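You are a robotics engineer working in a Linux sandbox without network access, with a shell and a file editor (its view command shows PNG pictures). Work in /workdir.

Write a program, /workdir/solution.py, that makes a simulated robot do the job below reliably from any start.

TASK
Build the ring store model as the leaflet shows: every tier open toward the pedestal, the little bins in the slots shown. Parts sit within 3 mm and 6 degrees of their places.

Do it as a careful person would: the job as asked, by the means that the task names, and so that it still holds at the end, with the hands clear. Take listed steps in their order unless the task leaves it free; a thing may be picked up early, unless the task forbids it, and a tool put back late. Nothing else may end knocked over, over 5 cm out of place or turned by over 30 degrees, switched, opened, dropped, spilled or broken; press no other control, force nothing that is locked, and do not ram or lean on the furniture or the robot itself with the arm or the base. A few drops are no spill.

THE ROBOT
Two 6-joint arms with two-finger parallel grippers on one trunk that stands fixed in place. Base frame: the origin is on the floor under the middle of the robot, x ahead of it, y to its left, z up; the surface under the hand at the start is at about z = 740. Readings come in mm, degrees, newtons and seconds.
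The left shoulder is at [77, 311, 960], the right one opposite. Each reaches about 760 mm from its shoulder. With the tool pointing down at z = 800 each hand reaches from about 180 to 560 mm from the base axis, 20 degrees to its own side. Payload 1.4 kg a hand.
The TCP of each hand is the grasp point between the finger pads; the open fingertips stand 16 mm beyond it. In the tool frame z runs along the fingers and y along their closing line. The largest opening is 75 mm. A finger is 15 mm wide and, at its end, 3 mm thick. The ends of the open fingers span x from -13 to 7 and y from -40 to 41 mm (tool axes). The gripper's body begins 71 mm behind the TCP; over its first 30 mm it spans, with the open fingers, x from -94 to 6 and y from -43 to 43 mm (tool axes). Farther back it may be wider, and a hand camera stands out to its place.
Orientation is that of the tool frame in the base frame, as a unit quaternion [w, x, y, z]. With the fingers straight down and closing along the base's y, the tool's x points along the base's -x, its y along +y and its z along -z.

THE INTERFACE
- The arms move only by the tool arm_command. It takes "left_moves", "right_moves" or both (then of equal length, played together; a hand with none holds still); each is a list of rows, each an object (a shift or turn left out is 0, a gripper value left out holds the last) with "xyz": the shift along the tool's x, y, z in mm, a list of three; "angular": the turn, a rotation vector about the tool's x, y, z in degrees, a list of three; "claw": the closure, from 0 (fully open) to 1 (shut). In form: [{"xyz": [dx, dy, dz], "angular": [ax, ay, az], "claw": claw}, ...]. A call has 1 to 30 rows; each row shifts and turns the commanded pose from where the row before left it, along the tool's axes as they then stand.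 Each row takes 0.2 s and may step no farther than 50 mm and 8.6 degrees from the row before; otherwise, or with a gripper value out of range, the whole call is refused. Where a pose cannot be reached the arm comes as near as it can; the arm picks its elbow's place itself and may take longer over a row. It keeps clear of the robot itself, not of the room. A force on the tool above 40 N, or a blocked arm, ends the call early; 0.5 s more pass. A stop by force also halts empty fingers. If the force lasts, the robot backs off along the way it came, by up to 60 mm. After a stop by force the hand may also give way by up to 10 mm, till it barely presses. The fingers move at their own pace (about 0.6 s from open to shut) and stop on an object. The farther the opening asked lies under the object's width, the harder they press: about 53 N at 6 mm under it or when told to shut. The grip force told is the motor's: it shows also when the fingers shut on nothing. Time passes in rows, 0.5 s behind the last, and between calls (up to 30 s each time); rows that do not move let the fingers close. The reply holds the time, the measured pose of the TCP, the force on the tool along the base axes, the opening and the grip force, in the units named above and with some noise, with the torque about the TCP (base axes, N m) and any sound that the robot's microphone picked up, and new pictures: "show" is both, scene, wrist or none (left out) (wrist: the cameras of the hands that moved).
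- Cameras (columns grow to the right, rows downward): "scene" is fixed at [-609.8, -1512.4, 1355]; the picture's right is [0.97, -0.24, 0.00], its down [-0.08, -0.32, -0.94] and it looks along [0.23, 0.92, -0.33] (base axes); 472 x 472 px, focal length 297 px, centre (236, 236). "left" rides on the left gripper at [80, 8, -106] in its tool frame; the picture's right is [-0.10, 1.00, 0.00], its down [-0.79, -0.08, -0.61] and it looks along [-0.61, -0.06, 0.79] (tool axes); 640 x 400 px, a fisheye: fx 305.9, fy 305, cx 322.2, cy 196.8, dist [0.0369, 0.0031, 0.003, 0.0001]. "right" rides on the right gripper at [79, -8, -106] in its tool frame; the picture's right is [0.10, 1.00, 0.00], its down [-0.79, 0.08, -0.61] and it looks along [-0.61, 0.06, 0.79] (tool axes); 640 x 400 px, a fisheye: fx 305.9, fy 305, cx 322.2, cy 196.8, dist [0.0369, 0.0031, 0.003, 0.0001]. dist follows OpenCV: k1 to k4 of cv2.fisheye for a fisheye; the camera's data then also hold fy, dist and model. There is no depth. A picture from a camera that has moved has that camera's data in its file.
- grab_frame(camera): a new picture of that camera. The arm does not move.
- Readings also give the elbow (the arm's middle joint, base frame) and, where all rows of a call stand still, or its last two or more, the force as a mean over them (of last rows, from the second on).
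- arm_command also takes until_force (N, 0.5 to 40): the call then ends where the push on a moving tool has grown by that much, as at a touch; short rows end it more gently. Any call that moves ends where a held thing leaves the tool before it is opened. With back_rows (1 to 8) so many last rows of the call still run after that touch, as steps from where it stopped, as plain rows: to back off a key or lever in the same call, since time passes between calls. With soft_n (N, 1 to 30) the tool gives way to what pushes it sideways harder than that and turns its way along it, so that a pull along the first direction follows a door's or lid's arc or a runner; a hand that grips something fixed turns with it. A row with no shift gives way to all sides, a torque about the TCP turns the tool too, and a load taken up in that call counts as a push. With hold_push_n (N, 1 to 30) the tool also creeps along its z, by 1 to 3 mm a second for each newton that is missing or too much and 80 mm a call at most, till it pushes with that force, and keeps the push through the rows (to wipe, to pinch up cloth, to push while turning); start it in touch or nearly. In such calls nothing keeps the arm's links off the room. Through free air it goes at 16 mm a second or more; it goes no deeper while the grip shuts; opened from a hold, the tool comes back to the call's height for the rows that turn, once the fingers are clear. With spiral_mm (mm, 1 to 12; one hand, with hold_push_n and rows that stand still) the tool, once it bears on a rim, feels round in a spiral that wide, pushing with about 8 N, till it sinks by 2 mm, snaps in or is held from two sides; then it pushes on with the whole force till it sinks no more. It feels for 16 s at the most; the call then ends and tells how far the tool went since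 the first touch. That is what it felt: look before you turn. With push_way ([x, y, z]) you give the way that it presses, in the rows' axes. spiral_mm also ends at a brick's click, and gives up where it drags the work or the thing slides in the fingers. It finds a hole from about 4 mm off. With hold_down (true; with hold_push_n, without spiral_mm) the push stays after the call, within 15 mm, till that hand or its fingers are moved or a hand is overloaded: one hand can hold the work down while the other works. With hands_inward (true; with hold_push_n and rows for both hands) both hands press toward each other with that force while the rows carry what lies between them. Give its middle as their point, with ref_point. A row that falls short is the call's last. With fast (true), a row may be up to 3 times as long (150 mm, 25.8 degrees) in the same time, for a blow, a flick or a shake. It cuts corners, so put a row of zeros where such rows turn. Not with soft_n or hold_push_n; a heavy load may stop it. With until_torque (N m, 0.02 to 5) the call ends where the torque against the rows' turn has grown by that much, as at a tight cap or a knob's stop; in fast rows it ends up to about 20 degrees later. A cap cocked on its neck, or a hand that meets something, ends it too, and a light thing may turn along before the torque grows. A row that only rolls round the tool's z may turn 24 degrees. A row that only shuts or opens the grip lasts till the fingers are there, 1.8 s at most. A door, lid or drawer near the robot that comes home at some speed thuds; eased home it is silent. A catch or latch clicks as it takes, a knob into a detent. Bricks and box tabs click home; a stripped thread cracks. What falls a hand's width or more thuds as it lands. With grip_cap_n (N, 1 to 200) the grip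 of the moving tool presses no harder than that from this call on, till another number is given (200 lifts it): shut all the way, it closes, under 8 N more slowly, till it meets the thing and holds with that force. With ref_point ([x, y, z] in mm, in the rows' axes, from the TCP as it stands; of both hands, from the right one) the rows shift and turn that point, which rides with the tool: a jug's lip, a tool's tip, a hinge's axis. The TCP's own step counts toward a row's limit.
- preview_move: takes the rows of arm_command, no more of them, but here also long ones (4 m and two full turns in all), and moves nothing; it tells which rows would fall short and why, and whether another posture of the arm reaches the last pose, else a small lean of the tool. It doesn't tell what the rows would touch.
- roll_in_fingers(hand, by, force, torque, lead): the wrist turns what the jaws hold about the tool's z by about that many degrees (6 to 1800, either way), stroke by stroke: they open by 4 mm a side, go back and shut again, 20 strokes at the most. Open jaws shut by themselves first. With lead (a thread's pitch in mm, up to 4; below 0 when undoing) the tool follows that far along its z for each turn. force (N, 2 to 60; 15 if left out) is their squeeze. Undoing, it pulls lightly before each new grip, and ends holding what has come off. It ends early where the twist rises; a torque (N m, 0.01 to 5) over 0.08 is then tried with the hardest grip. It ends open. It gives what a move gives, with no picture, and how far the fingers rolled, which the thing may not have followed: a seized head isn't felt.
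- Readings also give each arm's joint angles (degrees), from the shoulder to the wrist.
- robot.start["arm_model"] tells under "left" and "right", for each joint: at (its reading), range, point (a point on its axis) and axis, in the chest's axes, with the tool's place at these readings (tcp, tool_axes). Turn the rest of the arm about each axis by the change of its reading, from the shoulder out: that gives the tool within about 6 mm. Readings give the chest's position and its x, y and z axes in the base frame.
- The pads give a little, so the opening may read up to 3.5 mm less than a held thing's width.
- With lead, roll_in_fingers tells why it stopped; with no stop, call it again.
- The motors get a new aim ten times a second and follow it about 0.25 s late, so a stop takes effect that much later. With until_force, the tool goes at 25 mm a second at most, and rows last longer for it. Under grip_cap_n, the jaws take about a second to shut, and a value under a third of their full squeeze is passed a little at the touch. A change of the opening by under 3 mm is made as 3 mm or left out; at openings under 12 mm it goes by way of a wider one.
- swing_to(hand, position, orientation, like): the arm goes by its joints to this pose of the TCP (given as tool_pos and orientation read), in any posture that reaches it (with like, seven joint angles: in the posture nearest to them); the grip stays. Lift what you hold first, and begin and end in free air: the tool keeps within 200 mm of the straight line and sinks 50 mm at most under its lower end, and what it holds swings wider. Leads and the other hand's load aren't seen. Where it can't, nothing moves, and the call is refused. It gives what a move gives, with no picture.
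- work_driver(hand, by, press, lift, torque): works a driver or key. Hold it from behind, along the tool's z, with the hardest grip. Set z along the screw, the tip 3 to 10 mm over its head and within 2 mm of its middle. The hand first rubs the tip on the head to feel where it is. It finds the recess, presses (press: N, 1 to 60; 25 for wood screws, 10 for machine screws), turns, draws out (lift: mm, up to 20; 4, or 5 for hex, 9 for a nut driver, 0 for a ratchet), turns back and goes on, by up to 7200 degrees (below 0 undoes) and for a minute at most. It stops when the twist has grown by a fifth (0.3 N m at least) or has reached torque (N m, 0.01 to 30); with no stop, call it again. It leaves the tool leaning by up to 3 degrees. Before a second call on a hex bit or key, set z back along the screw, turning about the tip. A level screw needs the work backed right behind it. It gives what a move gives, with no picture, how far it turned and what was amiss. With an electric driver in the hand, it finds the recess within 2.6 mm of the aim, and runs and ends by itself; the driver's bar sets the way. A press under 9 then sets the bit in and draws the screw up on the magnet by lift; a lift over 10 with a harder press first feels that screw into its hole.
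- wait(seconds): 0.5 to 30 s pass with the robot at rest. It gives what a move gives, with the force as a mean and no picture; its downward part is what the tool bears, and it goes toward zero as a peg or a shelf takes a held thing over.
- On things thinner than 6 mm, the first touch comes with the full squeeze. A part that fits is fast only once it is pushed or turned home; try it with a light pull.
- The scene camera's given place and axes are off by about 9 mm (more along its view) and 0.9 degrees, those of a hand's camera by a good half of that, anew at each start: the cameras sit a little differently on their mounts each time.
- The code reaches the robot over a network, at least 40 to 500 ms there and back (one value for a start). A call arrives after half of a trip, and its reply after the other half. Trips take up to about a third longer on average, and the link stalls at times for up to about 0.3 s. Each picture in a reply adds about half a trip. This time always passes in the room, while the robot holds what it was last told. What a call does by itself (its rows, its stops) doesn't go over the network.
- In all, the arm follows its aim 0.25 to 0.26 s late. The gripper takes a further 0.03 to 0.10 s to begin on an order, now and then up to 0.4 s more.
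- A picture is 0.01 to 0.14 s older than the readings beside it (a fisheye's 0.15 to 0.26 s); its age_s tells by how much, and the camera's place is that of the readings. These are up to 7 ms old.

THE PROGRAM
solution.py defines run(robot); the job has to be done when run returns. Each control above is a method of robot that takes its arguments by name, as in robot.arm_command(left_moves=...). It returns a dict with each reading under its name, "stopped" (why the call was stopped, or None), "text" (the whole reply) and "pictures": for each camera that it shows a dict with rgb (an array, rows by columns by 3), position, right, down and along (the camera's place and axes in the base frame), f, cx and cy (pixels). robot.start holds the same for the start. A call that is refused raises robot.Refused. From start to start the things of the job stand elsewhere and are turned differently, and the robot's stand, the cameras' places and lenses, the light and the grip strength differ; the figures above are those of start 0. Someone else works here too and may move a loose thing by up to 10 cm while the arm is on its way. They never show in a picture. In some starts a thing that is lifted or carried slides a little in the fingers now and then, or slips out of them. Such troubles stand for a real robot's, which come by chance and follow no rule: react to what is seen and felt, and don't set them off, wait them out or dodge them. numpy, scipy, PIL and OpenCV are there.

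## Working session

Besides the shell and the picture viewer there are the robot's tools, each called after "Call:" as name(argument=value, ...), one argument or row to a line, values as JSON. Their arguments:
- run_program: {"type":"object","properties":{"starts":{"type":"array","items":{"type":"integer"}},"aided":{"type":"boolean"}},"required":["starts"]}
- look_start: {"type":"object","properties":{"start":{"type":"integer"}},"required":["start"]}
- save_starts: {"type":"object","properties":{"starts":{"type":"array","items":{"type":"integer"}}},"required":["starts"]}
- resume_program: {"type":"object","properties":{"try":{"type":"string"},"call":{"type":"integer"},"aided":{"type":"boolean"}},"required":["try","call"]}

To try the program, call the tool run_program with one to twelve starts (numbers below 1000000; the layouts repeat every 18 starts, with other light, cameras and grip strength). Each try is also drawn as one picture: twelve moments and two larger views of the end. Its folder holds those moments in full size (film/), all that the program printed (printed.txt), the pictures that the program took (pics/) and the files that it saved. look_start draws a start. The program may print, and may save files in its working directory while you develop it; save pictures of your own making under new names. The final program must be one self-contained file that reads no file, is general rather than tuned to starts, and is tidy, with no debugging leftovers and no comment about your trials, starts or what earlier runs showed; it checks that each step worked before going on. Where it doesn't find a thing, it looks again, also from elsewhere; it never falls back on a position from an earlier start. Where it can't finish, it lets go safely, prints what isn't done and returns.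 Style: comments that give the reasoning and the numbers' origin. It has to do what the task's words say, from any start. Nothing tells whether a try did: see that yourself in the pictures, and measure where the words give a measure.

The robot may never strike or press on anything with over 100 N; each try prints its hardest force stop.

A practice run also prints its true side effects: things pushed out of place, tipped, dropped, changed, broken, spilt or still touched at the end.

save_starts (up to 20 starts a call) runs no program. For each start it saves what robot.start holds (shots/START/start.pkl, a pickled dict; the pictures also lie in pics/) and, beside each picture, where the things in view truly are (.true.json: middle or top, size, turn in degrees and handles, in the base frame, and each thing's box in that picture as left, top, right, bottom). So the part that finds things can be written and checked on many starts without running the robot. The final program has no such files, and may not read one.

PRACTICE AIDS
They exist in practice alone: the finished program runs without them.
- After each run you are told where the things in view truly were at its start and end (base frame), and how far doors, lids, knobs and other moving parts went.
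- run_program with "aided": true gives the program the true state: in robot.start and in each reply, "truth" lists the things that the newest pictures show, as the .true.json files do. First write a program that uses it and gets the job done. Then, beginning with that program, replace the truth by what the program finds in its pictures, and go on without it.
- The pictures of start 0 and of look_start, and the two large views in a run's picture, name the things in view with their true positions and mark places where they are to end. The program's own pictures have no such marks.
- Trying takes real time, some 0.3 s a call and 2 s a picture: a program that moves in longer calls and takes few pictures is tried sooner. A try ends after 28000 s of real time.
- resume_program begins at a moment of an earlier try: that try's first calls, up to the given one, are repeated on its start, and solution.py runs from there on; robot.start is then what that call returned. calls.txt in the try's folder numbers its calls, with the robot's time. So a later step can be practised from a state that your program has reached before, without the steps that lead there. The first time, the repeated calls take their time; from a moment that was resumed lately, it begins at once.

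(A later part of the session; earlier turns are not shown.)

```bash
cd /workdir && cat src/40_arm.py src/20_models.py
```

```text
# ---------------------------------------------------------------------------
# The arms
# ---------------------------------------------------------------------------

# Link lengths and joint ranges are those of robot.start["arm_model"]; its third joint is fixed.
SIDES = {"left": 1, "right": -1}
UPPER_ARM, FOREARM, FOREARM_BEND = 264.0, np.hypot(245, 60), np.arctan2(60, 245) / RAD
JOINT_LOW = np.array([-148, -88, 2, -88, 2, -118.0])
JOINT_HIGH = np.array([173, 118, 175, 88, 178, 118.0])
LEAST_BEND = 11     # degrees; the elbow is only stretched so far where nothing else reaches
WRIST_TO_TCP = np.array([44, 0, 166.3])
# The cameras' given places and axes on the hands, as shift and rotation vector.
CAMERA_MOUNTS = {"left": from_vector([79.39, 8.05, -106.06, -28.47, -31.33, 91.73]),
                 "right": from_vector([79.48, -7.88, -107.52, -30.59, -27.7, 81.06])}
OPEN = 75.0
# Degrees by which friction keeps each joint behind its command (measured in free air).
FRICTION_LAG = np.array([0.3, 1.2, 0.75, 0.65, 0.57, 0.6])
RUN_IN = np.array([0.6, 1.2, 1.2, 1.2, 0.8, 0.8])       # degrees of travel after which a joint slides steadily
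SHOULDER = np.eye(6)[1]
PADS = shift(-2, 0, 8)      # about the middle of where the pads touch a part
SWING = 28.0                # degrees that a part held 30 mm or more off its middle may swing down in the fingers
HAND_BODY = Shape([box(-102, 13, -63, 63, -95, -54)], spacing=50)      # covers all that the hand hides of a picture


def arm_frames(side, q):
    """Poses of the elbow, the wrist and the tool at these joint angles (or at each of a stack)."""
    q = np.moveaxis(q, -1, 0)
    shoulder = shift(60, 300 * side, 960) @ rot(2, -side * q[0]) @ shift(20, 0, 0) @ rot(1, q[1])
    elbow = shoulder @ shift(0, 0, UPPER_ARM) @ rot(1, q[2] - 90)
    wrist = elbow @ shift(245, 0, 60) @ rot(1, q[3])
    flange = wrist @ shift(74, 0, 0) @ rot(2, side * (q[4] - 90)) @ rot(0, -side * q[5]) @ rot(1, 90)
    return elbow, wrist, flange @ shift(*WRIST_TO_TCP)


def tool_pose(side, q):
    return arm_frames(side, q)[2]


def joint_angles(side, T):
    """Joint angles (elbow up) for one tool pose or a stack of them; NaN out of reach."""
    R = T[..., :3, :3]
    x, y, z = np.moveaxis(T[..., :3, 3] - R @ WRIST_TO_TCP - [60, 300 * side, 960], -1, 0)
    turn = np.arctan2(y, x)
    c, s = np.cos(turn), np.sin(turn)

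    def in_arm_plane(v):
        return c * v[..., 0] + s * v[..., 1], c * v[..., 1] - s * v[..., 0], v[..., 2]

    (zx, zy, zz), (_, yy, _), (_, xy, _) = (in_arm_plane(R[..., :, k]) for k in (2, 1, 0))
    dip, swing, roll = np.arctan2(-zz, zx), np.arcsin(np.clip(zy, -1, 1)), np.arctan2(xy, yy)
    out, up = np.hypot(x, y) - 20 - 74 * np.cos(dip), z + 74 * np.sin(dip)
    span = np.hypot(out, up)
    with np.errstate(invalid="ignore"):
        elbow = np.arccos((UPPER_ARM ** 2 + FOREARM ** 2 - span ** 2) / (2 * UPPER_ARM * FOREARM))
        rise = np.arccos((UPPER_ARM ** 2 + span ** 2 - FOREARM ** 2) / (2 * UPPER_ARM * span))
    q1, q2 = 90 - (np.arctan2(up, out) + rise) / RAD, 180 - elbow / RAD + FOREARM_BEND
    return np.stack([-side * turn / RAD, q1, q2, dip / RAD - q1 - q2 + 90, 90 + side * swing / RAD,
                     -side * roll / RAD], -1)


def joint_room(q, bend=20):
    """Degrees left to the nearest joint limit; the stretched elbow counts as one, `bend` degrees early."""
    room = np.minimum(q - JOINT_LOW, JOINT_HIGH - q).min(-1)
    return np.nan_to_num(np.minimum(room, q[..., 2] - FOREARM_BEND - bend), nan=-99)


def hand_down(yaw, pitch=0.0, roll=0.0):
    """Fingers down, the camera on the side opposite to yaw; a pitch swings the camera down."""
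    return rot(2, yaw) @ rot(1, -pitch) @ rot(0, roll) @ rot(1, 180)


class Setback(Exception):
    """A step went wrong in a way that another try may mend."""


class Failed(Exception):
    """The job cannot be finished."""


class Arm:
    """One arm, with a model of where its hand truly is.

    `errors` holds the joints' zero offsets (6), the share of a joint's lag behind
    its command that the link lags again (6), the camera's mount (6) and the
    shoulder's seat (6). `eye` is the camera's pose as seen from the fingers.
    """

    def __init__(self, robot, name):
        self.robot, self.name, self.side = robot, name, SIDES[name]
        self.shoulder = np.array([60, 300 * self.side, 960])
        self.errors = np.zeros(24)
        self.eye = CAMERA_MOUNTS[name]
        self.sag = np.zeros(6)      # the part of each joint's lag that is the same both ways
        self.doubt = 4.0            # the variance of that, relative to a single reading's
        self.way = np.ones(6)       # the direction in which each joint ended the last run-in
        self.load = self.grasp = self.held = None       # the thing in the fingers, and its pose in the hand's frame
        self.holds = []             # that pose as it has been seen so far
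        self.origin = None          # where on the table that thing came from
        self.read(robot.start)
        self.aim = self.q.copy()

    def read(self, reply):
        # Joint angles come in tenths of a degree; the tool's place, in tenths of a mm, refines them.
        q = np.delete(np.array(reply[self.name + "_joint angles"], float), 2)
        place = tool_pose(self.side, q)[:3, 3]
        J = np.array([tool_pose(self.side, q + 0.01 * e)[:3, 3] - place for e in np.eye(6)]).T / 0.01
        miss = reply[self.name + "_tool_pos"] - place
        self.q = q + J.T @ np.linalg.solve(J @ J.T + 4 * np.eye(3), miss)
        self.width = reply[self.name + "_gripper_width"]
        self.force = np.array(reply[self.name + "_contact_force"])
        self.reply = reply

    def seat(self, errors):
        middle = shift(*self.shoulder - 40 * UP)
        return middle @ from_vector(errors[18:]) @ inverse(middle)

    def camera_pose(self, q, lag, errors):
        tool = tool_pose(self.side, q + errors[:6] + errors[6:12] * lag)
        return self.seat(errors) @ tool @ CAMERA_MOUNTS[self.name] @ from_vector(errors[12:18])

    def hand_at(self, q):
        return self.camera_pose(q, 0, self.errors) @ inverse(self.eye)

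    @property
    def links(self):
        """The joint readings that would put the links where they are if no joint lagged."""
        return self.q + self.errors[6:12] * (self.aim - self.q)

    @property
    def hand(self):
        return self.hand_at(self.links)

    @property
    def lever(self):
        """The arm (mm) by which the held part's weight turns it about the closing line."""
        return np.cross(apply(inverse(PADS) @ self.held, self.load.shape.centre), -self.hand[2, :3])[1]

    @property
    def may_dangle(self):
        """The beam, held off its middle, swings right down if the grip gives at all."""
        return self.load is not None and self.load.part == "beam" and abs(self.lever) > 25

    def swung(self, share=1.0):
        """The held part's pose in the hand if its weight were to turn it about the pads."""
        return PADS @ rot(1, share * SWING * np.clip(self.lever / 30, -1, 1)) @ inverse(PADS) @ self.held

    def joints_for(self, hand):
        """Readings at which the hand truly has this pose (or each of a stack)."""
        mount = CAMERA_MOUNTS[self.name] @ from_vector(self.errors[12:18])
        tool = inverse(self.seat(self.errors)) @ hand @ self.eye @ inverse(mount)
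        return joint_angles(self.side, tool) - self.errors[:6]

    def command(self, aims, opening=None, look=False, **options):
        """Sends the arm through these joint aims, a row each; `look` takes a picture at the end."""
        aims, rows, last = np.clip(aims, JOINT_LOW + 0.2, JOINT_HIGH - 0.2), [], tool_pose(self.side, self.aim)
        for aim in aims:
            pose = tool_pose(self.side, aim)
            step = to_vector(inverse(last) @ pose)
            rows.append({"xyz": step[:3].tolist(), "angular": step[3:].tolist()})
            last = pose
        if opening is not None:
            rows[0]["claw"] = float(np.clip(1 - opening / OPEN, 0, 1))
        # A picture is up to 0.26 s old, so the arm first stands still for two rows.
        rows += [{"xyz": [0, 0, 0]}] * 2 * look
        for i in range(0, len(rows), 30):
            if look and i + 30 >= len(rows):
                options["show"] = "wrist"
            self.read(self.robot.arm_command(**{self.name + "_moves": rows[i:i + 30]}, **options))
            if self.reply["stopped"] or "out of reach" in self.reply["text"]:
                why = self.reply["stopped"] or "a pose was out of reach"
                self.swing(self.q)
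                raise Setback(f"the {self.name} arm fell short: {why}")
        self.aim = aims[-1]
        return Picture(self) if look else None

    def swing(self, q):
        """Rows count from the commanded pose, which is not known at the start or after a stop; a swing sets it."""
        T = tool_pose(self.side, q)
        x, y, z, w = Rotation.from_matrix(T[:3, :3]).as_quat()
        self.aim = q.copy()
        self.read(self.robot.swing_to(hand=self.name, position=T[:3, 3].tolist(), orientation=[w, x, y, z],
                                      like=np.insert(self.q, 2, 0).tolist()))

    def grip(self, opening, **options):
        return self.command([self.aim], opening, **options)

    def lead(self, way):
        """How far ahead of each link its joint must be commanded to keep it moving this way."""
        return (self.sag + way * FRICTION_LAG) * (1 - self.errors[6:12])

    def leading(self, path, pace):
        """Aims along a path of joint readings at `pace` mm a row, each joint's command leading by its lag."""
        aims, q, aim = [], self.links, self.aim
        for goal in path:
            step = np.abs(goal - q)
            reach = np.linalg.norm(tool_pose(self.side, goal)[:3, 3] - tool_pose(self.side, q)[:3, 3])
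            count = int(np.ceil(max(reach / pace, step.sum() / (0.25 * pace + 1), step.max() / (0.12 * pace + 1), 1)))
            lead = np.where(step > 0.03, self.lead(np.sign(goal - q)), aim - q)
            aims += [q + (goal - q) * (k + 1) / count + lead for k in range(count)]
            q, aim = goal, aims[-1]
        return aims

    def follow(self, path, pace=40.0, **options):
        self.doubt += np.abs(path[-1] - self.q).max() / 8       # the sag changes with the posture
        return self.command(self.split(self.leading(path, pace)), **options)

    def split(self, aims):
        """Adds aims wherever a row would pass the limits of 50 mm and 8.6 degrees."""
        out, last = [], self.aim
        for aim in aims:
            step = to_vector(inverse(tool_pose(self.side, last)) @ tool_pose(self.side, aim))
            count = int(max(np.linalg.norm(step[:3]) / 46, np.linalg.norm(step[3:]) / 8)) + 1
            out += [last + (aim - last) * (k + 1) / count for k in range(count)]
            last = aim
        return out

    def sunk(self, q, depth):
        """Joint readings at which the shoulder alone has taken the hand down by so many mm."""
        return q + SHOULDER * depth / (self.hand_at(q) - self.hand_at(q + SHOULDER))[2, 3]

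    def column(self, hand, rise, step):
        """Joint readings from a hand pose straight up; where the arm's reach ends, the shoulder alone goes on."""
        heights, step = np.linspace(0, rise, int(np.ceil(abs(rise) / step)) + 1, retstep=True)
        path = self.joints_for(np.array([raised(hand, height) for height in heights]))
        if joint_room(path[0], LEAST_BEND) < -8:
            raise Setback(f"the {self.name} arm does not reach there")
        straight = np.logical_and.accumulate(joint_room(path) > 0).sum()
        for i in range(max(straight, 1), len(path)):
            path[i] = self.sunk(path[i - 1], -step)
        return path

    def lift(self, rise, **options):
        return self.follow(self.column(self.hand, rise, 8)[1:], 8, **options)

    def run_in(self, goal, rise):
        """Comes down to a pose from `rise` mm above it.

        Friction makes a joint's resting place depend on the side it came from, so every
        joint is first taken back far enough to arrive the way it will go on further down.
        """
        path = self.column(goal, rise, 4)[::-1]
        travel = path[-1] - path[0]
        onward = np.nan_to_num(self.joints_for(raised(goal, -30)) - path[-1])
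        self.way = np.where(np.abs(onward) > 0.25, np.sign(onward), self.way)
        self.way[1] = 1     # the shoulder always arrives sinking, so that going back lifts the hand
        back = self.way * np.maximum(RUN_IN - self.way * travel, 0)
        path -= back * np.linspace(1, -0.5, len(path)).clip(0)[:, None]
        aims = self.leading([path[0]], 15.0)[:-1] + [path[0] + self.lead(-self.way)] * 2
        aims += list(path + self.lead(self.way))
        self.command(self.split(aims + aims[-1:] * 4))      # the joints creep on for about a second
        # They also stick and slip, so that one reading of their lag counts only in part.
        gain = self.doubt / (self.doubt + 1)
        self.sag += gain * (self.aim - self.q - self.sag - self.way * FRICTION_LAG)
        self.doubt = gain + 0.12

    def line_up(self, goal, rise, within, points=np.zeros((1, 3))):
        """Runs in to a pose in free air until the readings put these points of the hand within so many mm sideways."""
        for attempt in range(10):
            self.run_in(goal, 14 if attempt else rise)
            high = self.hand[2, 3] - goal[2, 3]
            misses = apply(self.hand_at(self.sunk(self.links, high)), points) - apply(goal, points)
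            if np.linalg.norm(misses[:, :2], axis=1).max() < within * (1 + attempt / 10) and abs(high) < 4:
                return

    def go_on(self, step, rows, **options):
        """Moves the joints on from a run-in. They keep their lead, so those that stand still are not jolted."""
        return self.command(self.split([self.aim + step * (k + 1) / rows for k in range(rows)]), **options)

    def lower(self, depth, **options):
        """Goes straight down from a run-in, as nearly as the shoulder can without turning back."""
        step = self.joints_for(raised(self.hand, -depth)) - self.links
        step[1] = max(step[1], 0)
        step *= depth / (self.hand - self.hand_at(self.links + step))[2, 3]
        return self.go_on(step, int(depth / 5) + 1, **options)

    def sink(self, depth, **options):
        """Goes down from a run-in by the shoulder alone: along an arc, but one that friction cannot alter."""
        return self.go_on(self.sunk(self.links, depth) - self.links, int(depth / 3) + 1, **options)


# ---------------------------------------------------------------------------
# The kit. All sizes were measured from close-up pictures of the parts.
# Each part's origin is the middle of its underside; +y is its back.
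# ---------------------------------------------------------------------------

TABLE_Z, PLATE_Z = 740.0, 754.0     # the tops of the table and of the base plate, where the base has its origin
RING = shift(0, -72, 0)         # centre of the ring, where the pedestal stands
TOWER_ANGLES = (35, 0, -35)     # left, middle and right tower as seen from the pedestal
TOWER_RADIUS, BEAM_RADIUS = 147.1, 164.7
TIER_HEIGHT = 39.0
STUDS = [(x, y) for x in (-24.5, 24.5) for y in (-17.6, 17.6)]
BIN_IN_TIER = shift(0, -9.7, 2.5)    # as in the leaflet's view from above: flush with the rails' front
SIGN_PLACE = shift(91.65, -75.3, 0)
STICKER = (-127.5, -61.1, -100.2, -33.8)    # the BIN PLAN: left, right, bottom, top
STICKER_COLUMNS, STICKER_ROWS = (-113.5, -94.3, -75.1), (-89.0, -72.8, -56.5)
UP = np.array([0.0, 0.0, 1.0])


def tower_place(tower, level):
    return RING @ rot(2, TOWER_ANGLES[tower]) @ shift(0, TOWER_RADIUS, level * TIER_HEIGHT)


Place = namedtuple("Place", "name kind pose")


def leaflet_steps(bin_plan):
    """The leaflet's steps in their order; each is a list of places on the base for one kind of part."""
    towers, steps = ("left", "middle", "right"), []
    for level in range(3):
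        for kind, wanted, within in (("tier", [True] * 3, np.eye(4)), ("bin", bin_plan[level], BIN_IN_TIER)):
            steps.append([Place(f"{kind} {level + 1} of the {towers[t]} tower", kind, tower_place(t, level) @ within)
                          for t in range(3) if wanted[t]])
    rest = {"beam": RING @ shift(0, BEAM_RADIUS, 3 * TIER_HEIGHT), "sign": SIGN_PLACE, "pedestal": RING,
            "figure": raised(RING, 48.4)}
    return steps + [[Place(kind, kind, pose)] for kind, pose in rest.items()]


def loop(kind, corners, trim=0.0):
    """Printed lines round a polygon on a face that looks up."""
    pairs = zip(np.roll(corners, 1, axis=0), corners)
    return [(kind, a + trim * (b - a), b + trim * (a - b), UP) for a, b in pairs]


def base_shape():
    solids = [box(-140, 140, -110, 110, TABLE_Z - PLATE_Z, 0), apply(RING, cylinder(3, 0, 8, sides=12))]
    solids += [apply(SIGN_PLACE, cylinder(2, 0, 4.5, x, sides=12)) for x in (-20, 20)]
    prints = loop(YELLOW, apply(RING, ring(25.2, 0, sides=48)))
    for tower in range(3):
        T = tower_place(tower, 0)
        solids += [apply(T, cylinder(2, 0, 4.5, x, y, 12)) for x, y in STUDS]
        footprint = [[-33.1, -39.7, 0], [33.1, -39.7, 0], [33.1, 26.5, 0], [-33.1, 26.5, 0]]
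        prints += loop(YELLOW, apply(T, footprint), 0.05)
    x0, x1, y0, y1 = STICKER
    prints += loop(STEP, np.array([[x0, y0, 0.4], [x1, y0, 0.4], [x1, y1, 0.4], [x0, y1, 0.4]]))
    return Shape(solids, prints, 3.0)


def tier_shape():
    top = TIER_HEIGHT
    solids = [box(-20, 20, 18.2, 22.1, 15.8, 23.6), box(-20, 20, 18.1, 22.1, 0, 2.5)]
    for x, y in STUDS:
        solids.append(box(x - 4.5, x + 4.5, y - 4.5, y + 4.5, 0, top))
        solids.append(np.vstack([cylinder(2.05, top, top + 3.5, x, y, 10), ring(1.1, top + 5.1, x, y, 10)]))
    for side in (-1, 1):
        brace = [[24.5 + i * 1.2, y, z + k * 2.6] for i in (-1, 1) for k in (-1, 1)
                 for y, z in ((-13.1, 7.8), (13.1, 33.5))]
        for solid in (box(20.2, 28.8, -13.1, 13.1, top - 4.8, top), box(20.3, 28.7, -13.1, 13.1, 0, 4.2),
                      np.array(brace), box(7.2, 20, -33.9, 18.1, 0, 2.5)):
            solids.append(solid * [side, 1, 1])
    return Shape(solids, spacing=1.8)


def bin_shape():
    def rounded(a, b, z):
        return [[i * x, k * y, z] for i in (-1, 1) for k in (-1, 1) for x, y in ((a, b - 2.3), (a - 2.3, b))]
    mouth = np.array([[-15.9, -25.3, 30.2], [15.9, -25.3, 30.2], [15.9, 25.3, 30.2], [-15.9, 25.3, 30.2]])
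    return Shape([np.array(rounded(14.7, 24.2, 0) + rounded(18, 27.3, 28.3)),
                  np.array(rounded(18.6, 28, 28.3) + rounded(18.6, 28, 30.2))], loop(STEP, mouth, 0.06), 1.5, blue=True)


def on_beam(angle, points):
    """Points in the beam's frame, given from the middle of its piece at this angle round the ring."""
    return apply(shift(0, -BEAM_RADIUS, 0) @ rot(2, angle) @ shift(0, BEAM_RADIUS, 0), points)


def beam_shape():
    """Three straight pieces over the towers' backs, and two that join them."""
    ends = [on_beam(angle, [[x, y, z] for y in (-4.5, 4.5) for z in (0, 18)])
            for angle in TOWER_ANGLES for x in (-29.1, 29.1)]
    return Shape([np.vstack(pair) for pair in zip(ends, ends[1:])], spacing=2.5)


def sign_shape():
    stripe = [(STEP, [-29.8, side * 2.6, z], [29.8, side * 2.6, z], np.array([0.0, side, 0.0]))
              for side in (-1, 1) for z in (9.6, 17.9)]
    return Shape([box(-30.1, 30.1, -9.1, 9.1, 0, 4.8), box(-30.1, 30.1, -2.6, 2.6, 4.8, 47.9)], stripe, 1.5)


def pedestal_shape():
    steps = ((20, 0, 2.5), (10.8, 2.5, 44.4), (15.6, 44.4, 48.4))
    return Shape([cylinder(*step, sides=24) for step in steps] + [cylinder(2.9, 48.4, 55, sides=12)])


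def figure_shape():
    """The little model arm; it reaches out along +y."""
    def roller(radius, half_width, at):
        return cylinder(radius, -half_width, half_width, *at)[:, [2, 0, 1]]

    def link(half_width, half_depth, a, b):
        across = half_depth * unit(b - a)[::-1] * [-1, 1]
        return np.array([[x, *(e + k * across)] for x in (-half_width, half_width) for e in (a, b) for k in (-1, 1)])

    shoulder, elbow, wrist = np.array([[1.5, 26.6], [-12.2, 67.1], [24, 75.2]])
    return Shape([cylinder(15.2, 0, 6.3), cylinder(12.8, 6.3, 20.9), roller(8.9, 8, shoulder),
                  link(6.6, 5.7, shoulder, elbow), roller(7.9, 9, elbow), link(6.8, 3.2, elbow, wrist),
                  roller(5.4, 9, wrist), box(-7.5, 7.5, 19.2, 28.9, 60.4, 75)])


def leaflet_shape():
    """An A3 sheet that leans back by 30 degrees, away from the robot; its grid and dark panel show well."""
    lean = rot(1, 30) @ rot(2, -90) @ rot(0, 90)
    lines = loop(STEP, np.array([[109, 13, 0], [198, 13, 0], [198, 82, 0], [109, 82, 0]]))
    lines += [(STEP, [x, 9, 0], [x, 274, 0], UP) for x in (-101, 0, 101)]
    lines += [(STEP, [-200, y, 0], [200, y, 0], UP) for y in (98, 186)]
    prints = [(kind, apply(lean, a), apply(lean, b), lean[:3, 2]) for kind, a, b, _ in lines]
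    return Shape([apply(lean, box(-212, 212, 0, 301, -1, 0))], prints, 6.0)


SHAPES = {"leaflet": leaflet_shape(), "base": base_shape(), "tier": tier_shape(), "bin": bin_shape(),
          "beam": beam_shape(), "sign": sign_shape(), "pedestal": pedestal_shape(), "figure": figure_shape()}
SYMMETRY = {"bin": 180, "sign": 180, "pedestal": 1}       # turns that make no difference

# A part that falls may come to rest on another side; lying so, it counts as a kind of its own.
DOWN = {"on its left": (-1, 0, 0), "on its right": (1, 0, 0), "on its front": (0, -1, 0), "on its back": (0, 1, 0),
        "upside down": (0, 0, 1)}
FALLS = {"tier": list(DOWN), "bin": ["on its left", "on its back", "upside down"],
         "beam": ["on its front", "on its back"], "sign": ["on its left", "on its back"],
         "pedestal": ["on its back"], "figure": list(DOWN)[:4]}
Rest = namedtuple("Rest", "part pose")       # which part a kind is, and that part's pose in the kind's frame


def resting(shape, down):
    """The pose of a shape that lies on whichever face about this way down leaves its middle lowest."""
    faces = ConvexHull(shape.corners).equations
    faces = faces[faces[:, :3] @ down > 0.9]
    normal = faces[np.argmax(faces @ np.r_[shape.centre, 1]), :3]
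    axis = np.cross(normal, -UP) + [1e-6, 0, 0]
    T = from_vector(np.r_[0, 0, 0, unit(axis) * np.arccos(-normal[2]) / RAD])
    lying = shape.placed(T)
    return shift(*-lying.centre[:2], -lying.low[2]) @ T


RESTS = {kind: Rest(kind, np.eye(4)) for kind in SHAPES}
RESTS.update({f"{part} {side}": Rest(part, resting(SHAPES[part], DOWN[side]))
              for part, sides in FALLS.items() for side in sides})
SHAPES = {kind: SHAPES[rest.part].placed(rest.pose) for kind, rest in RESTS.items()}
KINDS = {part: [kind for kind, rest in RESTS.items() if rest.part == part] for part, _ in RESTS.values()}

# A finger in the tool frame as its camera shows it, in cuts from the tip up: z, camera-side x, far x, thickness.
FINGER_CUTS = np.array([[16, 5, -7.2, 3.4], [-5, 5.7, -23.7, 6.3], [-30, 8.6, -39, 12.9], [-58, 11, -70, 22.6]])


@lru_cache(maxsize=64)
def finger_shape(opening):
    cuts = [np.array([[near, 0, z], [near - 1, thick, z], [far, 0, z], [far, thick / 2, z]])
            for z, near, far, thick in FINGER_CUTS]
    return Shape([(np.vstack(pair) + [0, opening / 2, 0]) * [1, side, 1]
                  for side in (-1, 1) for pair in zip(cuts, cuts[1:])], spacing=1.5)
```

```bash
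cd /workdir && cat dev/hooks.py dev/stub.py dev/stat.py; cat src/50_find.py
```

```text
# dev wrapper: logging, overlays, state saving
exec(open('/workdir/dev/dev.py').read())
LOG=open('log.txt','w'); IMS=[]; CALLS=[0]; T0=time.time()
def log(*a): print(*a,file=LOG,flush=True)
class Counting:
    def __init__(s,r): s.r=r; s.start=r.start; s.Refused=r.Refused
    def __getattr__(s,n):
        f=getattr(s.r,n)
        def g(**k):
            CALLS[0]+=1; r=f(**k); x=[l for l in r['text'].split('\n') if not l.startswith(('left_','right_','chest','t:','left j','right j','stops so far','head pan'))]
            if x: log('    call',CALLS[0],x)
            return r
        return g
def gname(arm,g):
    H=g.hand; return f"{arm.name[0].upper()}w{g.width}y{wrap(yaw_of(H@rot(1,180))):.0f}p{np.arcsin(-H[2,0])/RAD:.0f}{'' if np.allclose(H,g.pick) else 'S'}"
def wrapm(cls,name,after=None,before=None):
    f=getattr(cls,name)
    def g(s,*a,**k):
        b=before(s,*a,**k) if before else None
        r=f(s,*a,**k)
        if after: after(s,r,b,*a,**k)
        return r
    setattr(cls,name,g)
def state(b):
    return dict(call=CALLS[0],steps=b.steps and [[tuple(p) for p in s] for s in b.steps],things=[(t.kind,t.pose,t.place,[]) for t in b.things],table=b.planner.table,
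        arms=[{k:getattr(a,k) for k in('errors','eye','sag','way','aim')} for a in b.arms])
def restore(b,S):
    CALLS[0]=S['call']; b.steps=[[Place(*p) for p in s] for s in S['steps']]
    for k,T,p,f in S['things']: t=Thing(k,T); t.place,t.failed=p,f; b.things.append(t)
    b.base=b.things[0]; b.planner=Planner(b.arms,b.things,[Thing(p.kind,b.base.pose@p.pose) for s in b.steps for p in s]); b.planner.table=S['table']
    for a,d in zip(b.arms,S['arms']): a.__dict__.update(d)
NM=[0]
def flush():
    if IMS: os.makedirs('m',exist_ok=True); mosaic(IMS[-16:],4,f'm/{NM[0]:03d}.jpg'); IMS.clear()
def pre_carry(b,m):
    flush(); NM[0]=CALLS[0]; os.makedirs('st',exist_ok=True); pickle.dump(state(b),open(f'st/{CALLS[0]}.pkl','wb'))
    log(f"== call {CALLS[0]} real {time.time()-T0:.0f} {m.thing.kind} {to_vector(m.thing.pose)[[0,1,5]].round()} {gname(m.arm,m.grasp)} cost {m.cost:.1f} -> {m.place or to_vector(m.goal)[[0,1,5]].round()} {m.kind[len(m.thing.part):]}")
wrapm(Builder,'carry',before=pre_carry)
def shot(p,groups,text,crop='1.7'): IMS.append(label(draw(p,groups,crop,380),f'{CALLS[0]} {text}'))
REC=[]
def rec(b,p,tag,**k): REC.append(dict(tag=tag,call=p.call,given=p.given,h=p.arm.name,pose=p.pose,eye=p.arm.eye,w=p.arm.width,things=[(t.kind,t.pose,t.place) for t in b.things],**k))
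_pi=Picture.__init__
def pinit(p,arm): _pi(p,arm); p.call=CALLS[0]; p.given=[round(float(x),1) for x in arm.reply['pictures'][arm.name]['position']]; p.width=arm.width
Picture.__init__=pinit
_sight=Builder.sight
def sight(b,p,t,off):
    old=t.pose; rec(b,p,'sight',i=b.things.index(t),off=off)
    try: return _sight(b,p,t,off)
    finally:
        m=match(p,t.kind,t.pose,b.items(t)); log(f'  sight {m:.2f} moved',to_vector(inverse(old)@t.pose)[[0,1,2,5]].round(1)); shot(p,[([t.item],b.items(t))],f'sight {m:.2f}','1.7' if m>.25 else '4')
Builder.sight=sight
LAST={}
def post_load(b,r,old,p,others): LAST['load']=(match(p,p.arm.load.kind,p.hand@p.arm.held,others),to_vector(p.arm.held@inverse(old))); rec(b,p,'load',i=b.things.index(p.arm.load),old=old,held=p.arm.held); r or shot(p,[([(p.arm.load.shape,p.hand@p.arm.held)],[])],f"load {LAST['load'][0]:.2f}",'2.5')
wrapm(Builder,'sight_load',post_load,lambda b,p,o:p.arm.held)
_track=track
def track(*a,**k): LAST['fit']=_track(*a,**k); return LAST['fit']
def post_site(b,site,_,p,goal,others,*x):
    built=[(t.shape,site@t.pose) for t in b.things if t.place or t is b.base]; score=Edges(p,built,others).match('grey'); a=p.arm; rec(b,p,'site',goal=goal,site=site); LAST['site']=site,score
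    if a.load:
        rel=to_vector(inverse(site@goal)@others[0][1]).round(1); log(f"  {CALLS[0]} rel {rel} site {to_vector(inverse(goal)@site@goal)[:3].round(1)} {score:.2f} load {LAST['load'][0]:.2f} {LAST['load'][1][[0,2,4]].round(1)} f {a.force.round()}")
        shot(p,[(others,built),(built,others)],f'{rel[:3]}')
wrapm(Builder,'sight_site',post_site)
wrapm(Offset,'__init__',lambda o,r,_,k,g,T:LAST.__setitem__('off',((o.aside,o.highest,o.turn),to_vector(inverse(g)@T))))
def post_sits(b,r,_,p,t,goal,site,n):
    log('  sits',r,np.array(LAST['off'][0]).round(1),LAST['off'][1][[0,1,2,5]].round(1),f"site {LAST['site'][1]:.2f}"); shot(p,[([t.item],[(Shape([box(-900,900,-900,900,-900,900)],spacing=900),t.pose)])],f'done {r}','2.2')
wrapm(Builder,'sits',post_sits)
_print=print
def print(*a,**k):
    _print(*a,**k)
    if 'file' not in k: _print('!!',*a,file=LOG,flush=True)
wrapm(Arm,'grip',lambda a,r,_,o,**k:log('  grip',o,a.width,a.reply[a.name+'_finger_force']))
_cand=candidates
def candidates(kind,count,pictures,known,area):
    t=time.time(); r=_cand(kind,count,pictures,known,area)
    if SEEK[0] and r: x=max(r,key=lambda t:t.match); log(f'   cand {kind} {to_vector(x.pose)[[0,1,2,5]].round()} {x.match:.2f} n{len(x.sightings)} {time.time()-t:.0f}s')
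    return r
SEEK=[0]
def post_seek(b,t,_,part,near=None):
    SEEK[0]=0; log(f' seek {part} {CALLS[0]} ->',t and (t.kind,to_vector(t.pose)[[0,1,2,5]].round(),round(t.match,2)))
    for s in t.sightings if t else (): shot(s.picture,[([(t.shape,s.pose)],b.items(t))],f'seek {s.match:.2f}','2.5')
wrapm(Builder,'seek',post_seek,lambda b,*a,**k:SEEK.__setitem__(0,1))
def dev_run(robot,resume=None,then=None):
    b=Builder(Counting(robot))
    try:
        if resume: restore(b,pickle.load(open(resume,'rb')))
        else:
            b.survey(); log('survey',round(time.time()-T0),[(t.kind,round(t.match,2)) for t in b.things])
        (then or Builder.build)(b)
    except Exception as e:
        import traceback; log(traceback.format_exc()); print('EXC',repr(e))
    pickle.dump(REC,open('rec.pkl','wb')); flush(); import resource; print('calls',CALLS[0],'MB',resource.getrusage(0).ru_maxrss//1024,'real',round(time.time()-T0),'missing',[p.name for s in b.steps for p in b.missing(s)][:3])
TRACE=[]
_cmd=Arm.command
def command(a,aims,opening=None,look=False,**k):
    e=dict(call=CALLS[0]+1,h=a.name,q0=a.q.copy(),aim0=a.aim.copy(),aims=np.array(aims),lag=a.sag.copy(),way=a.way.copy(),share=a.errors[6:12].copy(),load=a.load and a.load.kind,by=sys._getframe(1).f_code.co_name); TRACE.append(e)
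    try: return _cmd(a,aims,opening,look,**k)
    finally: e.update(q=a.q.copy(),f=a.force.copy(),w=a.width)
Arm.command=command
_dev_run=dev_run
def dev_run(*a,**k):
    _dev_run(*a,**k); pickle.dump(TRACE,open('trace.pkl','wb'))
exec(open('/workdir/dev/hooks.py').read())
def run(robot): dev_run(robot)
import sys,re,glob,pickle
for d in sorted(sum([glob.glob(f'/workdir/runs/{a}*') for a in sys.argv[1:]],[])):
    L=open(d+'/log.txt').read().split('== call ')[1:]; out=[]
    try: T=pickle.load(open(d+'/trace.pkl','rb'))
    except Exception: continue
    starts=[int(b.split()[0]) for b in L]+[10**6]
    for b,a,e in zip(L,starts,starts[1:]):
        h=b.split('\n')[0]; m=re.match(r'\d+ real \d+ (.*?) \[.*\] (\S+) cost (\S+) -> (.*)',h)
        n=len(re.findall(r'\n  sight',b)); rel=len(re.findall(r' rel ',b))
        down=sum(1 for t,u in zip(T[1:],T) if a<t['call']<=e and t['by']=='go_on' and t['load'] and u['by']!='go_on')
        g=re.sub(r'y-?\d+','',m[2]); s=re.findall(r'Setback: (.*)\.',b)
        out.append(f"{a}:{m[1][:2]}{'>' if m[4].startswith('[') else ''}{g}"+(f'/p{n//2}' if n>3 else '')+(f'/d{down}' if down>1 else '')+(f'/r{rel}' if rel>2*down+3 else '')+('!' if s else ''))
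    print(d.split('/')[-1],' '.join(out))


# ---------------------------------------------------------------------------
# Finding things on the table
# ---------------------------------------------------------------------------

# For each kind: the tint in which it stands out, the grid (mm) and the turns that are tried,
# and the least match that counts: a good half of what the real thing gets in a close picture.
Looks = namedtuple("Looks", "tint step yaws least")
LOOKS = {"base": Looks("yellow", 12, np.arange(0, 360, 6), 0.25),
         "leaflet": Looks("grey", 6, np.arange(-15, 15.1, 1.5), 0.35),
         "bin": Looks("blue", 5, np.arange(0, 180, 12), 0.45),
         "beam": Looks("orange", 10, np.arange(0, 360, 6), 0.42),
         "figure": Looks("orange", 5, np.arange(0, 360, 12), 0.28),
         "tier": Looks("grey", 4, np.arange(0, 360, 9), 0.25),
         "sign": Looks("grey", 4, np.arange(0, 180, 9), 0.45),
         "pedestal": Looks("grey", 3, np.zeros(1), 0.35)}
LOOKS = {kind: LOOKS.get(kind) or LOOKS[rest.part]._replace(yaws=np.arange(0, 360, 9)) for kind, rest in RESTS.items()}


@lru_cache(maxsize=None)
def outlines(kind, elevation):
    """For views from every 10 degrees round a shape: 90 of the edge points that show."""
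    shape, rows = SHAPES[kind], []
    for azimuth in range(0, 360, 10):
        i = shape.showing(shape.centre + (rot(2, azimuth) @ rot(1, -elevation))[:3, 0] * 300)[0]
        if kind == "base":
            i = i[shape.kinds[i] == YELLOW]
        rows.append(i[np.linspace(0, len(i) - 1, 90).astype(int)] if len(i) else np.zeros(90, int))
    return np.array(rows)


def sweep(picture, kind, spots, yaws):
    """How well the picture's edges fit the kind standing at each spot and turned by each yaw."""
    shape, looks, eye = SHAPES[kind], LOOKS[kind], picture.pose[:3, 3]
    lines = picture.lines(looks.tint, 0.4 * looks.step)
    turns = np.array([rot(2, yaw)[:3, :3].T for yaw in yaws])
    scores = np.zeros((len(spots), len(yaws)))
    # Within a tile of 10 by 10 spots, the picture of each point moves in proportion.
    tiles = np.unique((spots - spots.min(0)) // (10 * looks.step), axis=0, return_inverse=True)[1].ravel()
    for tile in range(tiles.max() + 1):
        middle = spots[tiles == tile].mean(0)
        x, y, z = unit(eye - middle - [0, 0, shape.centre[2]])
        views = outlines(kind, 15 * round(np.arcsin(z) / RAD / 15))
        i = views[np.rint((np.arctan2(y, x) / RAD - yaws) / 10).astype(int) % 36]
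        points = shape.points[i] @ turns + middle
        pixels = picture.project(points)
        u, v = np.moveaxis(unit(picture.project(points + shape.tangents[i] @ turns) - pixels), -1, 0)
        expected = np.stack([u * u - v * v, 2 * u * v], -1)
        # Edges along the commonest direction and the rest must both fit, else the table's edge would do.
        along = np.sum(expected * unit(expected.mean(1, keepdims=True)), -1, keepdims=True) > 0
        weights = [expected * part / (part.sum(1, keepdims=True) + 1) for part in (along, ~along)]
        weights = np.stack(weights, -1).reshape(len(yaws), -1, 2).astype(np.float32)
        slopes = np.stack([picture.project(points + axis) - pixels for axis in np.eye(3)[:2]]).reshape(2, -1)
        where = (spots[tiles == tile] - middle)[:, :2].astype(np.float32) @ slopes.astype(np.float32)
        where += pixels.ravel().astype(np.float32)
        found = cv2.remap(lines, where.reshape(len(where), -1, 2), None, cv2.INTER_NEAREST)
        both = found.reshape(len(where), len(yaws), -1).transpose(1, 0, 2) @ weights
        scores[tiles == tile] = np.sqrt(both.clip(0).prod(-1)).T
    return scores


def grid(low, high, step, z):
    x, y = np.meshgrid(*[np.arange(a, b + 1e-6, step) for a, b in zip(low, high)])
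    return np.stack([x.ravel(), y.ravel(), np.full(x.size, z)], 1)


def guesses(picture, kind, spots, yaws, count):
    """The best distinct poses of a sweep, with their scores."""
    scores, found = sweep(picture, kind, spots, yaws), []
    step, period = LOOKS[kind].step, SYMMETRY.get(kind, 360)
    for _ in range(count):
        i, j = np.unravel_index(scores.argmax(), scores.shape)
        found.append((scores[i, j], upright(*spots[i], yaws[j])))
        near = np.linalg.norm(spots - spots[i], axis=1) < 4.5 * step
        scores[np.ix_(near, np.abs(wrap(yaws - yaws[j], period)) < 25)] = -1
    return found


def match(picture, kind, pose, others):
    tint = "grey" if RESTS[kind].part in ("base", "figure") else LOOKS[kind].tint
    return Edges(picture, [(SHAPES[kind], pose)], others).match(tint)


class Sighting:
    """A thing fitted to one picture, starting within `off` mm of where it is."""

    def __init__(self, picture, kind, pose, others=(), off=5.0):
        shape, middle = SHAPES[kind], shift(*SHAPES[kind].centre)
        turn = 0.01 if kind == "pedestal" else off / shape.radius / RAD
        # Far off, it is the camera that is not yet calibrated. A fallen part may lie aslant.
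        reaches, tilt = (20, 14, 9, 6, 4, 3, 2), 4 if off > 15 else 0.5 if kind == RESTS[kind].part else 3
        if off <= 15:
            spans, steps = (off, off, off / 2, 0, 0, turn), (off / 4, off / 4, off / 2, 1, 1, turn / 2)
            pose = search(picture, [(shape, pose)], others, pose @ middle, spans, steps)[0] @ pose
            reaches = (4, 3, 2)
        fit = track(picture, [(shape, pose)], others, pose @ middle, (off, off, off, tilt, tilt, turn), reaches)
        self.picture, self.score, self.count = picture, fit.score, fit.count
        self.match = match(picture, kind, fit.move @ pose, others)
        self.seen = inverse(picture.pose) @ fit.move @ pose
        # Besides the fit's own doubt: the arm's model holds to 0.7 mm and 0.2 degrees, and
        # a shape that is 0.4 mm too large or small seems nearer or farther.
        depth = apply(inverse(self.seen @ middle), [0, 0, 0]) * 0.4 / shape.radius
        doubt = np.linalg.inv(fit.information + 1e-4 * np.eye(6)) + np.diag([0.5] * 3 + [0.04] * 3)
        doubt[:3, :3] += np.outer(depth, depth)
        self.weight = np.linalg.cholesky(np.linalg.inv(doubt)).T

    @property
    def pose(self):
        return self.picture.pose @ self.seen


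class Thing:
    """A part, the base or the leaflet.

    `place` is where on the model it has been built in; `failed` lists the arms and grasps that went
    wrong where it stands; `moves` counts its moves; `lost` says that it has to be looked for again.
    """

    def __init__(self, kind, pose, sightings=()):
        self.kind, self.pose, self.sightings = kind, pose, list(sightings)
        self.place, self.failed, self.moves, self.lost = None, [], 0, False

    @property
    def shape(self):
        return SHAPES[self.kind]

    @property
    def part(self):
        return RESTS[self.kind].part

    @property
    def loose(self):
        return self.place is None and self.kind not in ("base", "leaflet")

    @property
    def item(self):
        return self.shape, self.pose

    @property
    def match(self):
        """The sightings' mean match; a thing that few pictures confirm counts for less."""
        return sum(s.match for s in self.sightings) / (len(self.sightings) + 0.2)


# How far the entries of Arm.errors are expected to be off.
ERROR_SIZES = np.array([3.0] * 6 + [0.4] * 6 + [8.0] * 3 + [1.2] * 3 + [8.0] * 3 + [0.8] * 3)


def calibrate(arms, things, pictures):
    """Finds the arms' errors and the things' places that best explain all sightings of upright things."""
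    owners, sightings = zip(*[(n, s) for n, thing in enumerate(things) for s in thing.sightings])
    cameras = [pictures.index(s.picture) for s in sightings]
    middles = np.array([shift(*things[n].shape.centre) for n in owners])
    seen = np.array([s.seen for s in sightings]) @ middles
    weights = np.array([s.weight for s in sightings])

    @lru_cache(maxsize=8)
    def camera_poses(errors):
        errors = np.reshape(errors, (-1, 24))
        return np.array([p.arm.camera_pose(p.q, p.lag, errors[arms.index(p.arm)]) for p in pictures])

    def places(x):
        return np.array([upright(a, b, t.pose[2, 3], yaw) for t, (a, b, yaw) in zip(things, x[48:].reshape(-1, 3))])

    def misses(x):
        E = inverse(places(x)[list(owners)] @ middles) @ camera_poses(tuple(x[:48]))[cameras] @ seen
        turn = (E[:, [2, 0, 1], [1, 2, 0]] - E[:, [1, 2, 0], [2, 0, 1]]) / 2 / RAD
        miss = np.einsum("nij,nj->ni", weights, np.hstack([E[:, :3, 3], turn]))
        # A sighting that misses by far is a wrong fit; it must not pull in proportion.
        miss /= (1 + np.sum(miss ** 2, 1, keepdims=True) / 16) ** 0.3
        return np.r_[miss.ravel(), x[:48] / np.tile(ERROR_SIZES, 2)]

    start = np.r_[arms[0].errors, arms[1].errors, np.ravel([[*t.pose[:2, 3], yaw_of(t.pose)] for t in things])]
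    x = least_squares(misses, start, method="lm", ftol=1e-4, x_scale="jac").x
    arms[0].errors, arms[1].errors = x[:24], x[24:48]
    for thing, pose in zip(things, places(x)):
        thing.pose = pose
    for picture, pose in zip(pictures, camera_poses(tuple(x[:48]))):
        picture.pose = pose
    return misses(x)[:-48].reshape(-1, 6)


def sight_base(picture, built=()):
    """The base in a picture whose camera may be off by several degrees, or None. `built` is in the base's frame."""
    found = guesses(picture, "base", grid((260, -360), (660, 360), 12, PLATE_Z), LOOKS["base"].yaws, 3)
    sightings = [Sighting(picture, "base", pose, [(shape, pose @ T) for shape, T in built], 20)
                 for score, pose in found if score > 0.06]
    best = max(sightings, key=lambda s: s.score, default=None)
    # Right fits score 0.7 or more; a fit that is one tower off gets about 0.55.
    return best if best and best.score > 0.67 and best.count > 300 else None


def alike(kind, a, b, within):
    return gap(a, b) < 1.5 * within and abs(wrap(yaw_of(a) - yaw_of(b), SYMMETRY.get(kind, 360))) < 14


def clear_view(picture, kind, points, others=()):
    """Which points the picture shows from near enough and from well above; the leaflet is large and upright."""
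    rays = picture.pose[:3, 3] - points
    good = (np.linalg.norm(rays, axis=1) < 550) & (unit(rays)[:, 2] > 0.4) | (kind == "leaflet")
    good[good] = picture.shows(points[good], others)
    return good


def sight_all(pictures, kind, pose, others, off):
    """Sightings of a thing in the (at most four) pictures that show the most of it, the nearest first."""
    shape = SHAPES[kind]
    points = apply(pose, shape.points[::len(shape.points) // 40])
    ranked = sorted(((clear_view(p, kind, points, others).mean(), np.linalg.norm(p.pose[:3, 3] - pose[:3, 3]), n)
                     for n, p in enumerate(pictures)), key=lambda view: -view[0] ** 2 / view[1])
    return [Sighting(pictures[n], kind, pose, others, off) for share, _, n in ranked[:4] if share > 0.4]


def right_way_up(kind, sighting):
    """The beam's outline is the same both ways up. Above 0 if the picture shows its holes in the supposed underside."""
    picture, pose, evidence = sighting.picture, sighting.pose @ RESTS[kind].pose, 0.0
    eye = apply(inverse(pose), picture.pose[:3, 3])
    z = 18 * (eye[2] > 9)       # the face that is in view
    for angle, side in product(TOWER_ANGLES, (-1, 1)):
        hole, beside = (on_beam(angle, grid((side * x - 2, -2), (side * x + 2, 2), 1, z)) for x in (24.5, 14))
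        points = apply(pose, np.array([hole, beside]))
        if picture.shows(points.reshape(-1, 3)).all():
            darkest = picture.sample(picture.project(points)).mean(2).min(1) + 10
            # A hole is darker by a third or more; the more squarely the face is seen, the more that counts.
            squarely = unit(hole.mean(0) - eye)[2]
            evidence += (0.85 - darkest[0] / darkest[1]) * squarely * abs(squarely)
    return evidence


def free_spots(spots, kind, known):
    """Spots where a thing of this kind could stand without running into a known one."""
    shape = SHAPES[kind]
    room = 0 if kind == "beam" else 0.8 * np.minimum(-shape.low, shape.high)[:2].min()
    for thing in known:
        local = apply(inverse(thing.pose), spots)
        outside = np.maximum(thing.shape.low - local, local - thing.shape.high)[:, :2].max(1)
        if thing.kind == "base" and (np.abs(local[:, 2]) < 1).all():
            sticker = np.linalg.norm(local[:, :2] - [STICKER_COLUMNS[1], STICKER_ROWS[1]], axis=1)
            spots = spots[(outside < 0) & (sticker > 42)]       # its squares would pass for a tier or a bin
        elif thing.kind == "beam":      # other things can stand within its bow
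            spots = spots[thing.shape.depth(local + 9 * UP) > room]
        else:
            spots = spots[outside > room]
    return spots


def candidates(kind, count, pictures, known, area):
    """Things of a kind that the pictures may show at these spots; there are at most `count` real ones."""
    shape, looks, others, proposals = SHAPES[kind], LOOKS[kind], [thing.item for thing in known], []
    # Each spot is tried in the four nearest pictures that show it.
    middles = area + shape.centre * UP
    ranges = np.array([np.where(clear_view(p, kind, middles), np.linalg.norm(middles - p.pose[:3, 3], axis=1), np.inf)
                       for p in pictures])
    for picture, near in zip(pictures, np.isfinite(ranges) & (ranges <= np.sort(ranges, 0)[:4][-1])):
        spots = area[near]
        # Only spots with edges about them are worth a sweep.
        busy = cv2.blur(np.linalg.norm(picture.lines(looks.tint, 0.4 * looks.step), axis=2), (41, 41))
        u, v = picture.project(spots + shape.centre * UP).astype(int).T
        spots = spots[busy[v, u] > (0.05 if looks.tint == "grey" else 0.01)]
        if len(spots):
            proposals += [(*guess, picture) for guess in guesses(picture, kind, spots, looks.yaws, 3 * count + 2)]
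    tried, found = [], []
    for _, pose, picture in sorted(proposals, key=lambda proposal: -proposal[0]):
        if len(tried) < 20 + 10 * count and not any(alike(kind, pose, other, looks.step) for other in tried):
            tried.append(pose)
            first = Sighting(picture, kind, pose, others, 1.2 * looks.step)
            if first.match > 0.8 * looks.least and not any(alike(kind, first.pose, t.pose, 6) for t in found):
                # A tier looks much the same when turned half round, so both ways compete.
                for turn in (0, 180) if kind == "tier" else (0,):
                    found.append(Thing(kind, levelled(first.pose @ rot(2, turn), pose[2, 3])))
                    found[-1].sightings = sight_all(pictures, kind, found[-1].pose, others, 6) or [first][turn:]
    return found


def find(kinds, count, pictures, known, low, high, levels=(TABLE_Z,)):
    """Up to `count` more things of these kinds between two corners of the table."""
    found, best = [], []
    for kind, level in product(kinds, levels):
        area = free_spots(grid(low, high, LOOKS[kind].step, level), kind, known)
        if len(area):
            found += candidates(kind, count, pictures, known, area)
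    for thing in sorted(found, key=lambda thing: -thing.match):
        apart = all(gap(thing.pose, other.pose) > 1.1 * thing.shape.radius for other in best)
        free = len(free_spots(thing.pose[None, :3, 3], thing.kind, [other for other in known if other.loose]))
        if len(best) < count and thing.match > LOOKS[thing.kind].least and apart and free:
            best.append(thing)
    return best


def calibrate_eye(arm, pictures):
    """Finds where the fingers stand before the camera; only they stay sharp in the median of the pictures.

    The camera can be some 20 mm off its nominal place along its view. Returns how well the fingers match.
    """
    picture = copy(pictures[0])
    picture.rgb, picture.cover = np.median([p.rgb for p in pictures[-12:]], 0), []
    picture.grain /= 2
    fingers, body = finger_shape(round(OPEN)), Shape([box(-102, 16, -70, 70, -95, -45)], spacing=50)
    fits = []
    for depth in range(-32, 33, 3):
        hand = picture.pose @ shift(0, 0, depth) @ inverse(CAMERA_MOUNTS[arm.name])
        spans, steps = (18, 18, 0, 0, 0, 0), (0.75, 0.75, 1, 1, 1, 1)
        hand = search(picture, [(fingers, hand)], [(body, hand)], picture.pose, spans, steps)[0] @ hand
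        for reaches in (4, 3), (3, 2):
            hand = track(picture, [(fingers, hand)], [(body, hand)], hand, [3] * 3 + [0.2] * 3, reaches).move @ hand
        fits.append((Edges(picture, [(fingers, hand)], [(body, hand)]).match("grey"), hand))
    best, hand = max(fits, key=lambda fit: fit[0])
    arm.eye = inverse(hand) @ picture.pose
    return best


def read_bin_plan(sightings):
    """The sticker's blue squares by level and tower, or None if no picture shows them all."""
    squares = np.array([[x, y, 0] for y in STICKER_ROWS for x in STICKER_COLUMNS])
    shades = []
    for sighting in sightings:
        points = apply(sighting.pose, squares)
        if clear_view(sighting.picture, "base", points).all():
            rgb = sighting.picture.sample(sighting.picture.project(points)[None])[0]
            shades.append(rgb @ TINTS["blue"] / (rgb.mean(1) + 10))
    # Blue squares have a shade of 0.7 or more, white ones stay under 0.15 in any light.
    return (np.median(shades, 0) > 0.35).reshape(3, 3) if shades else None
```

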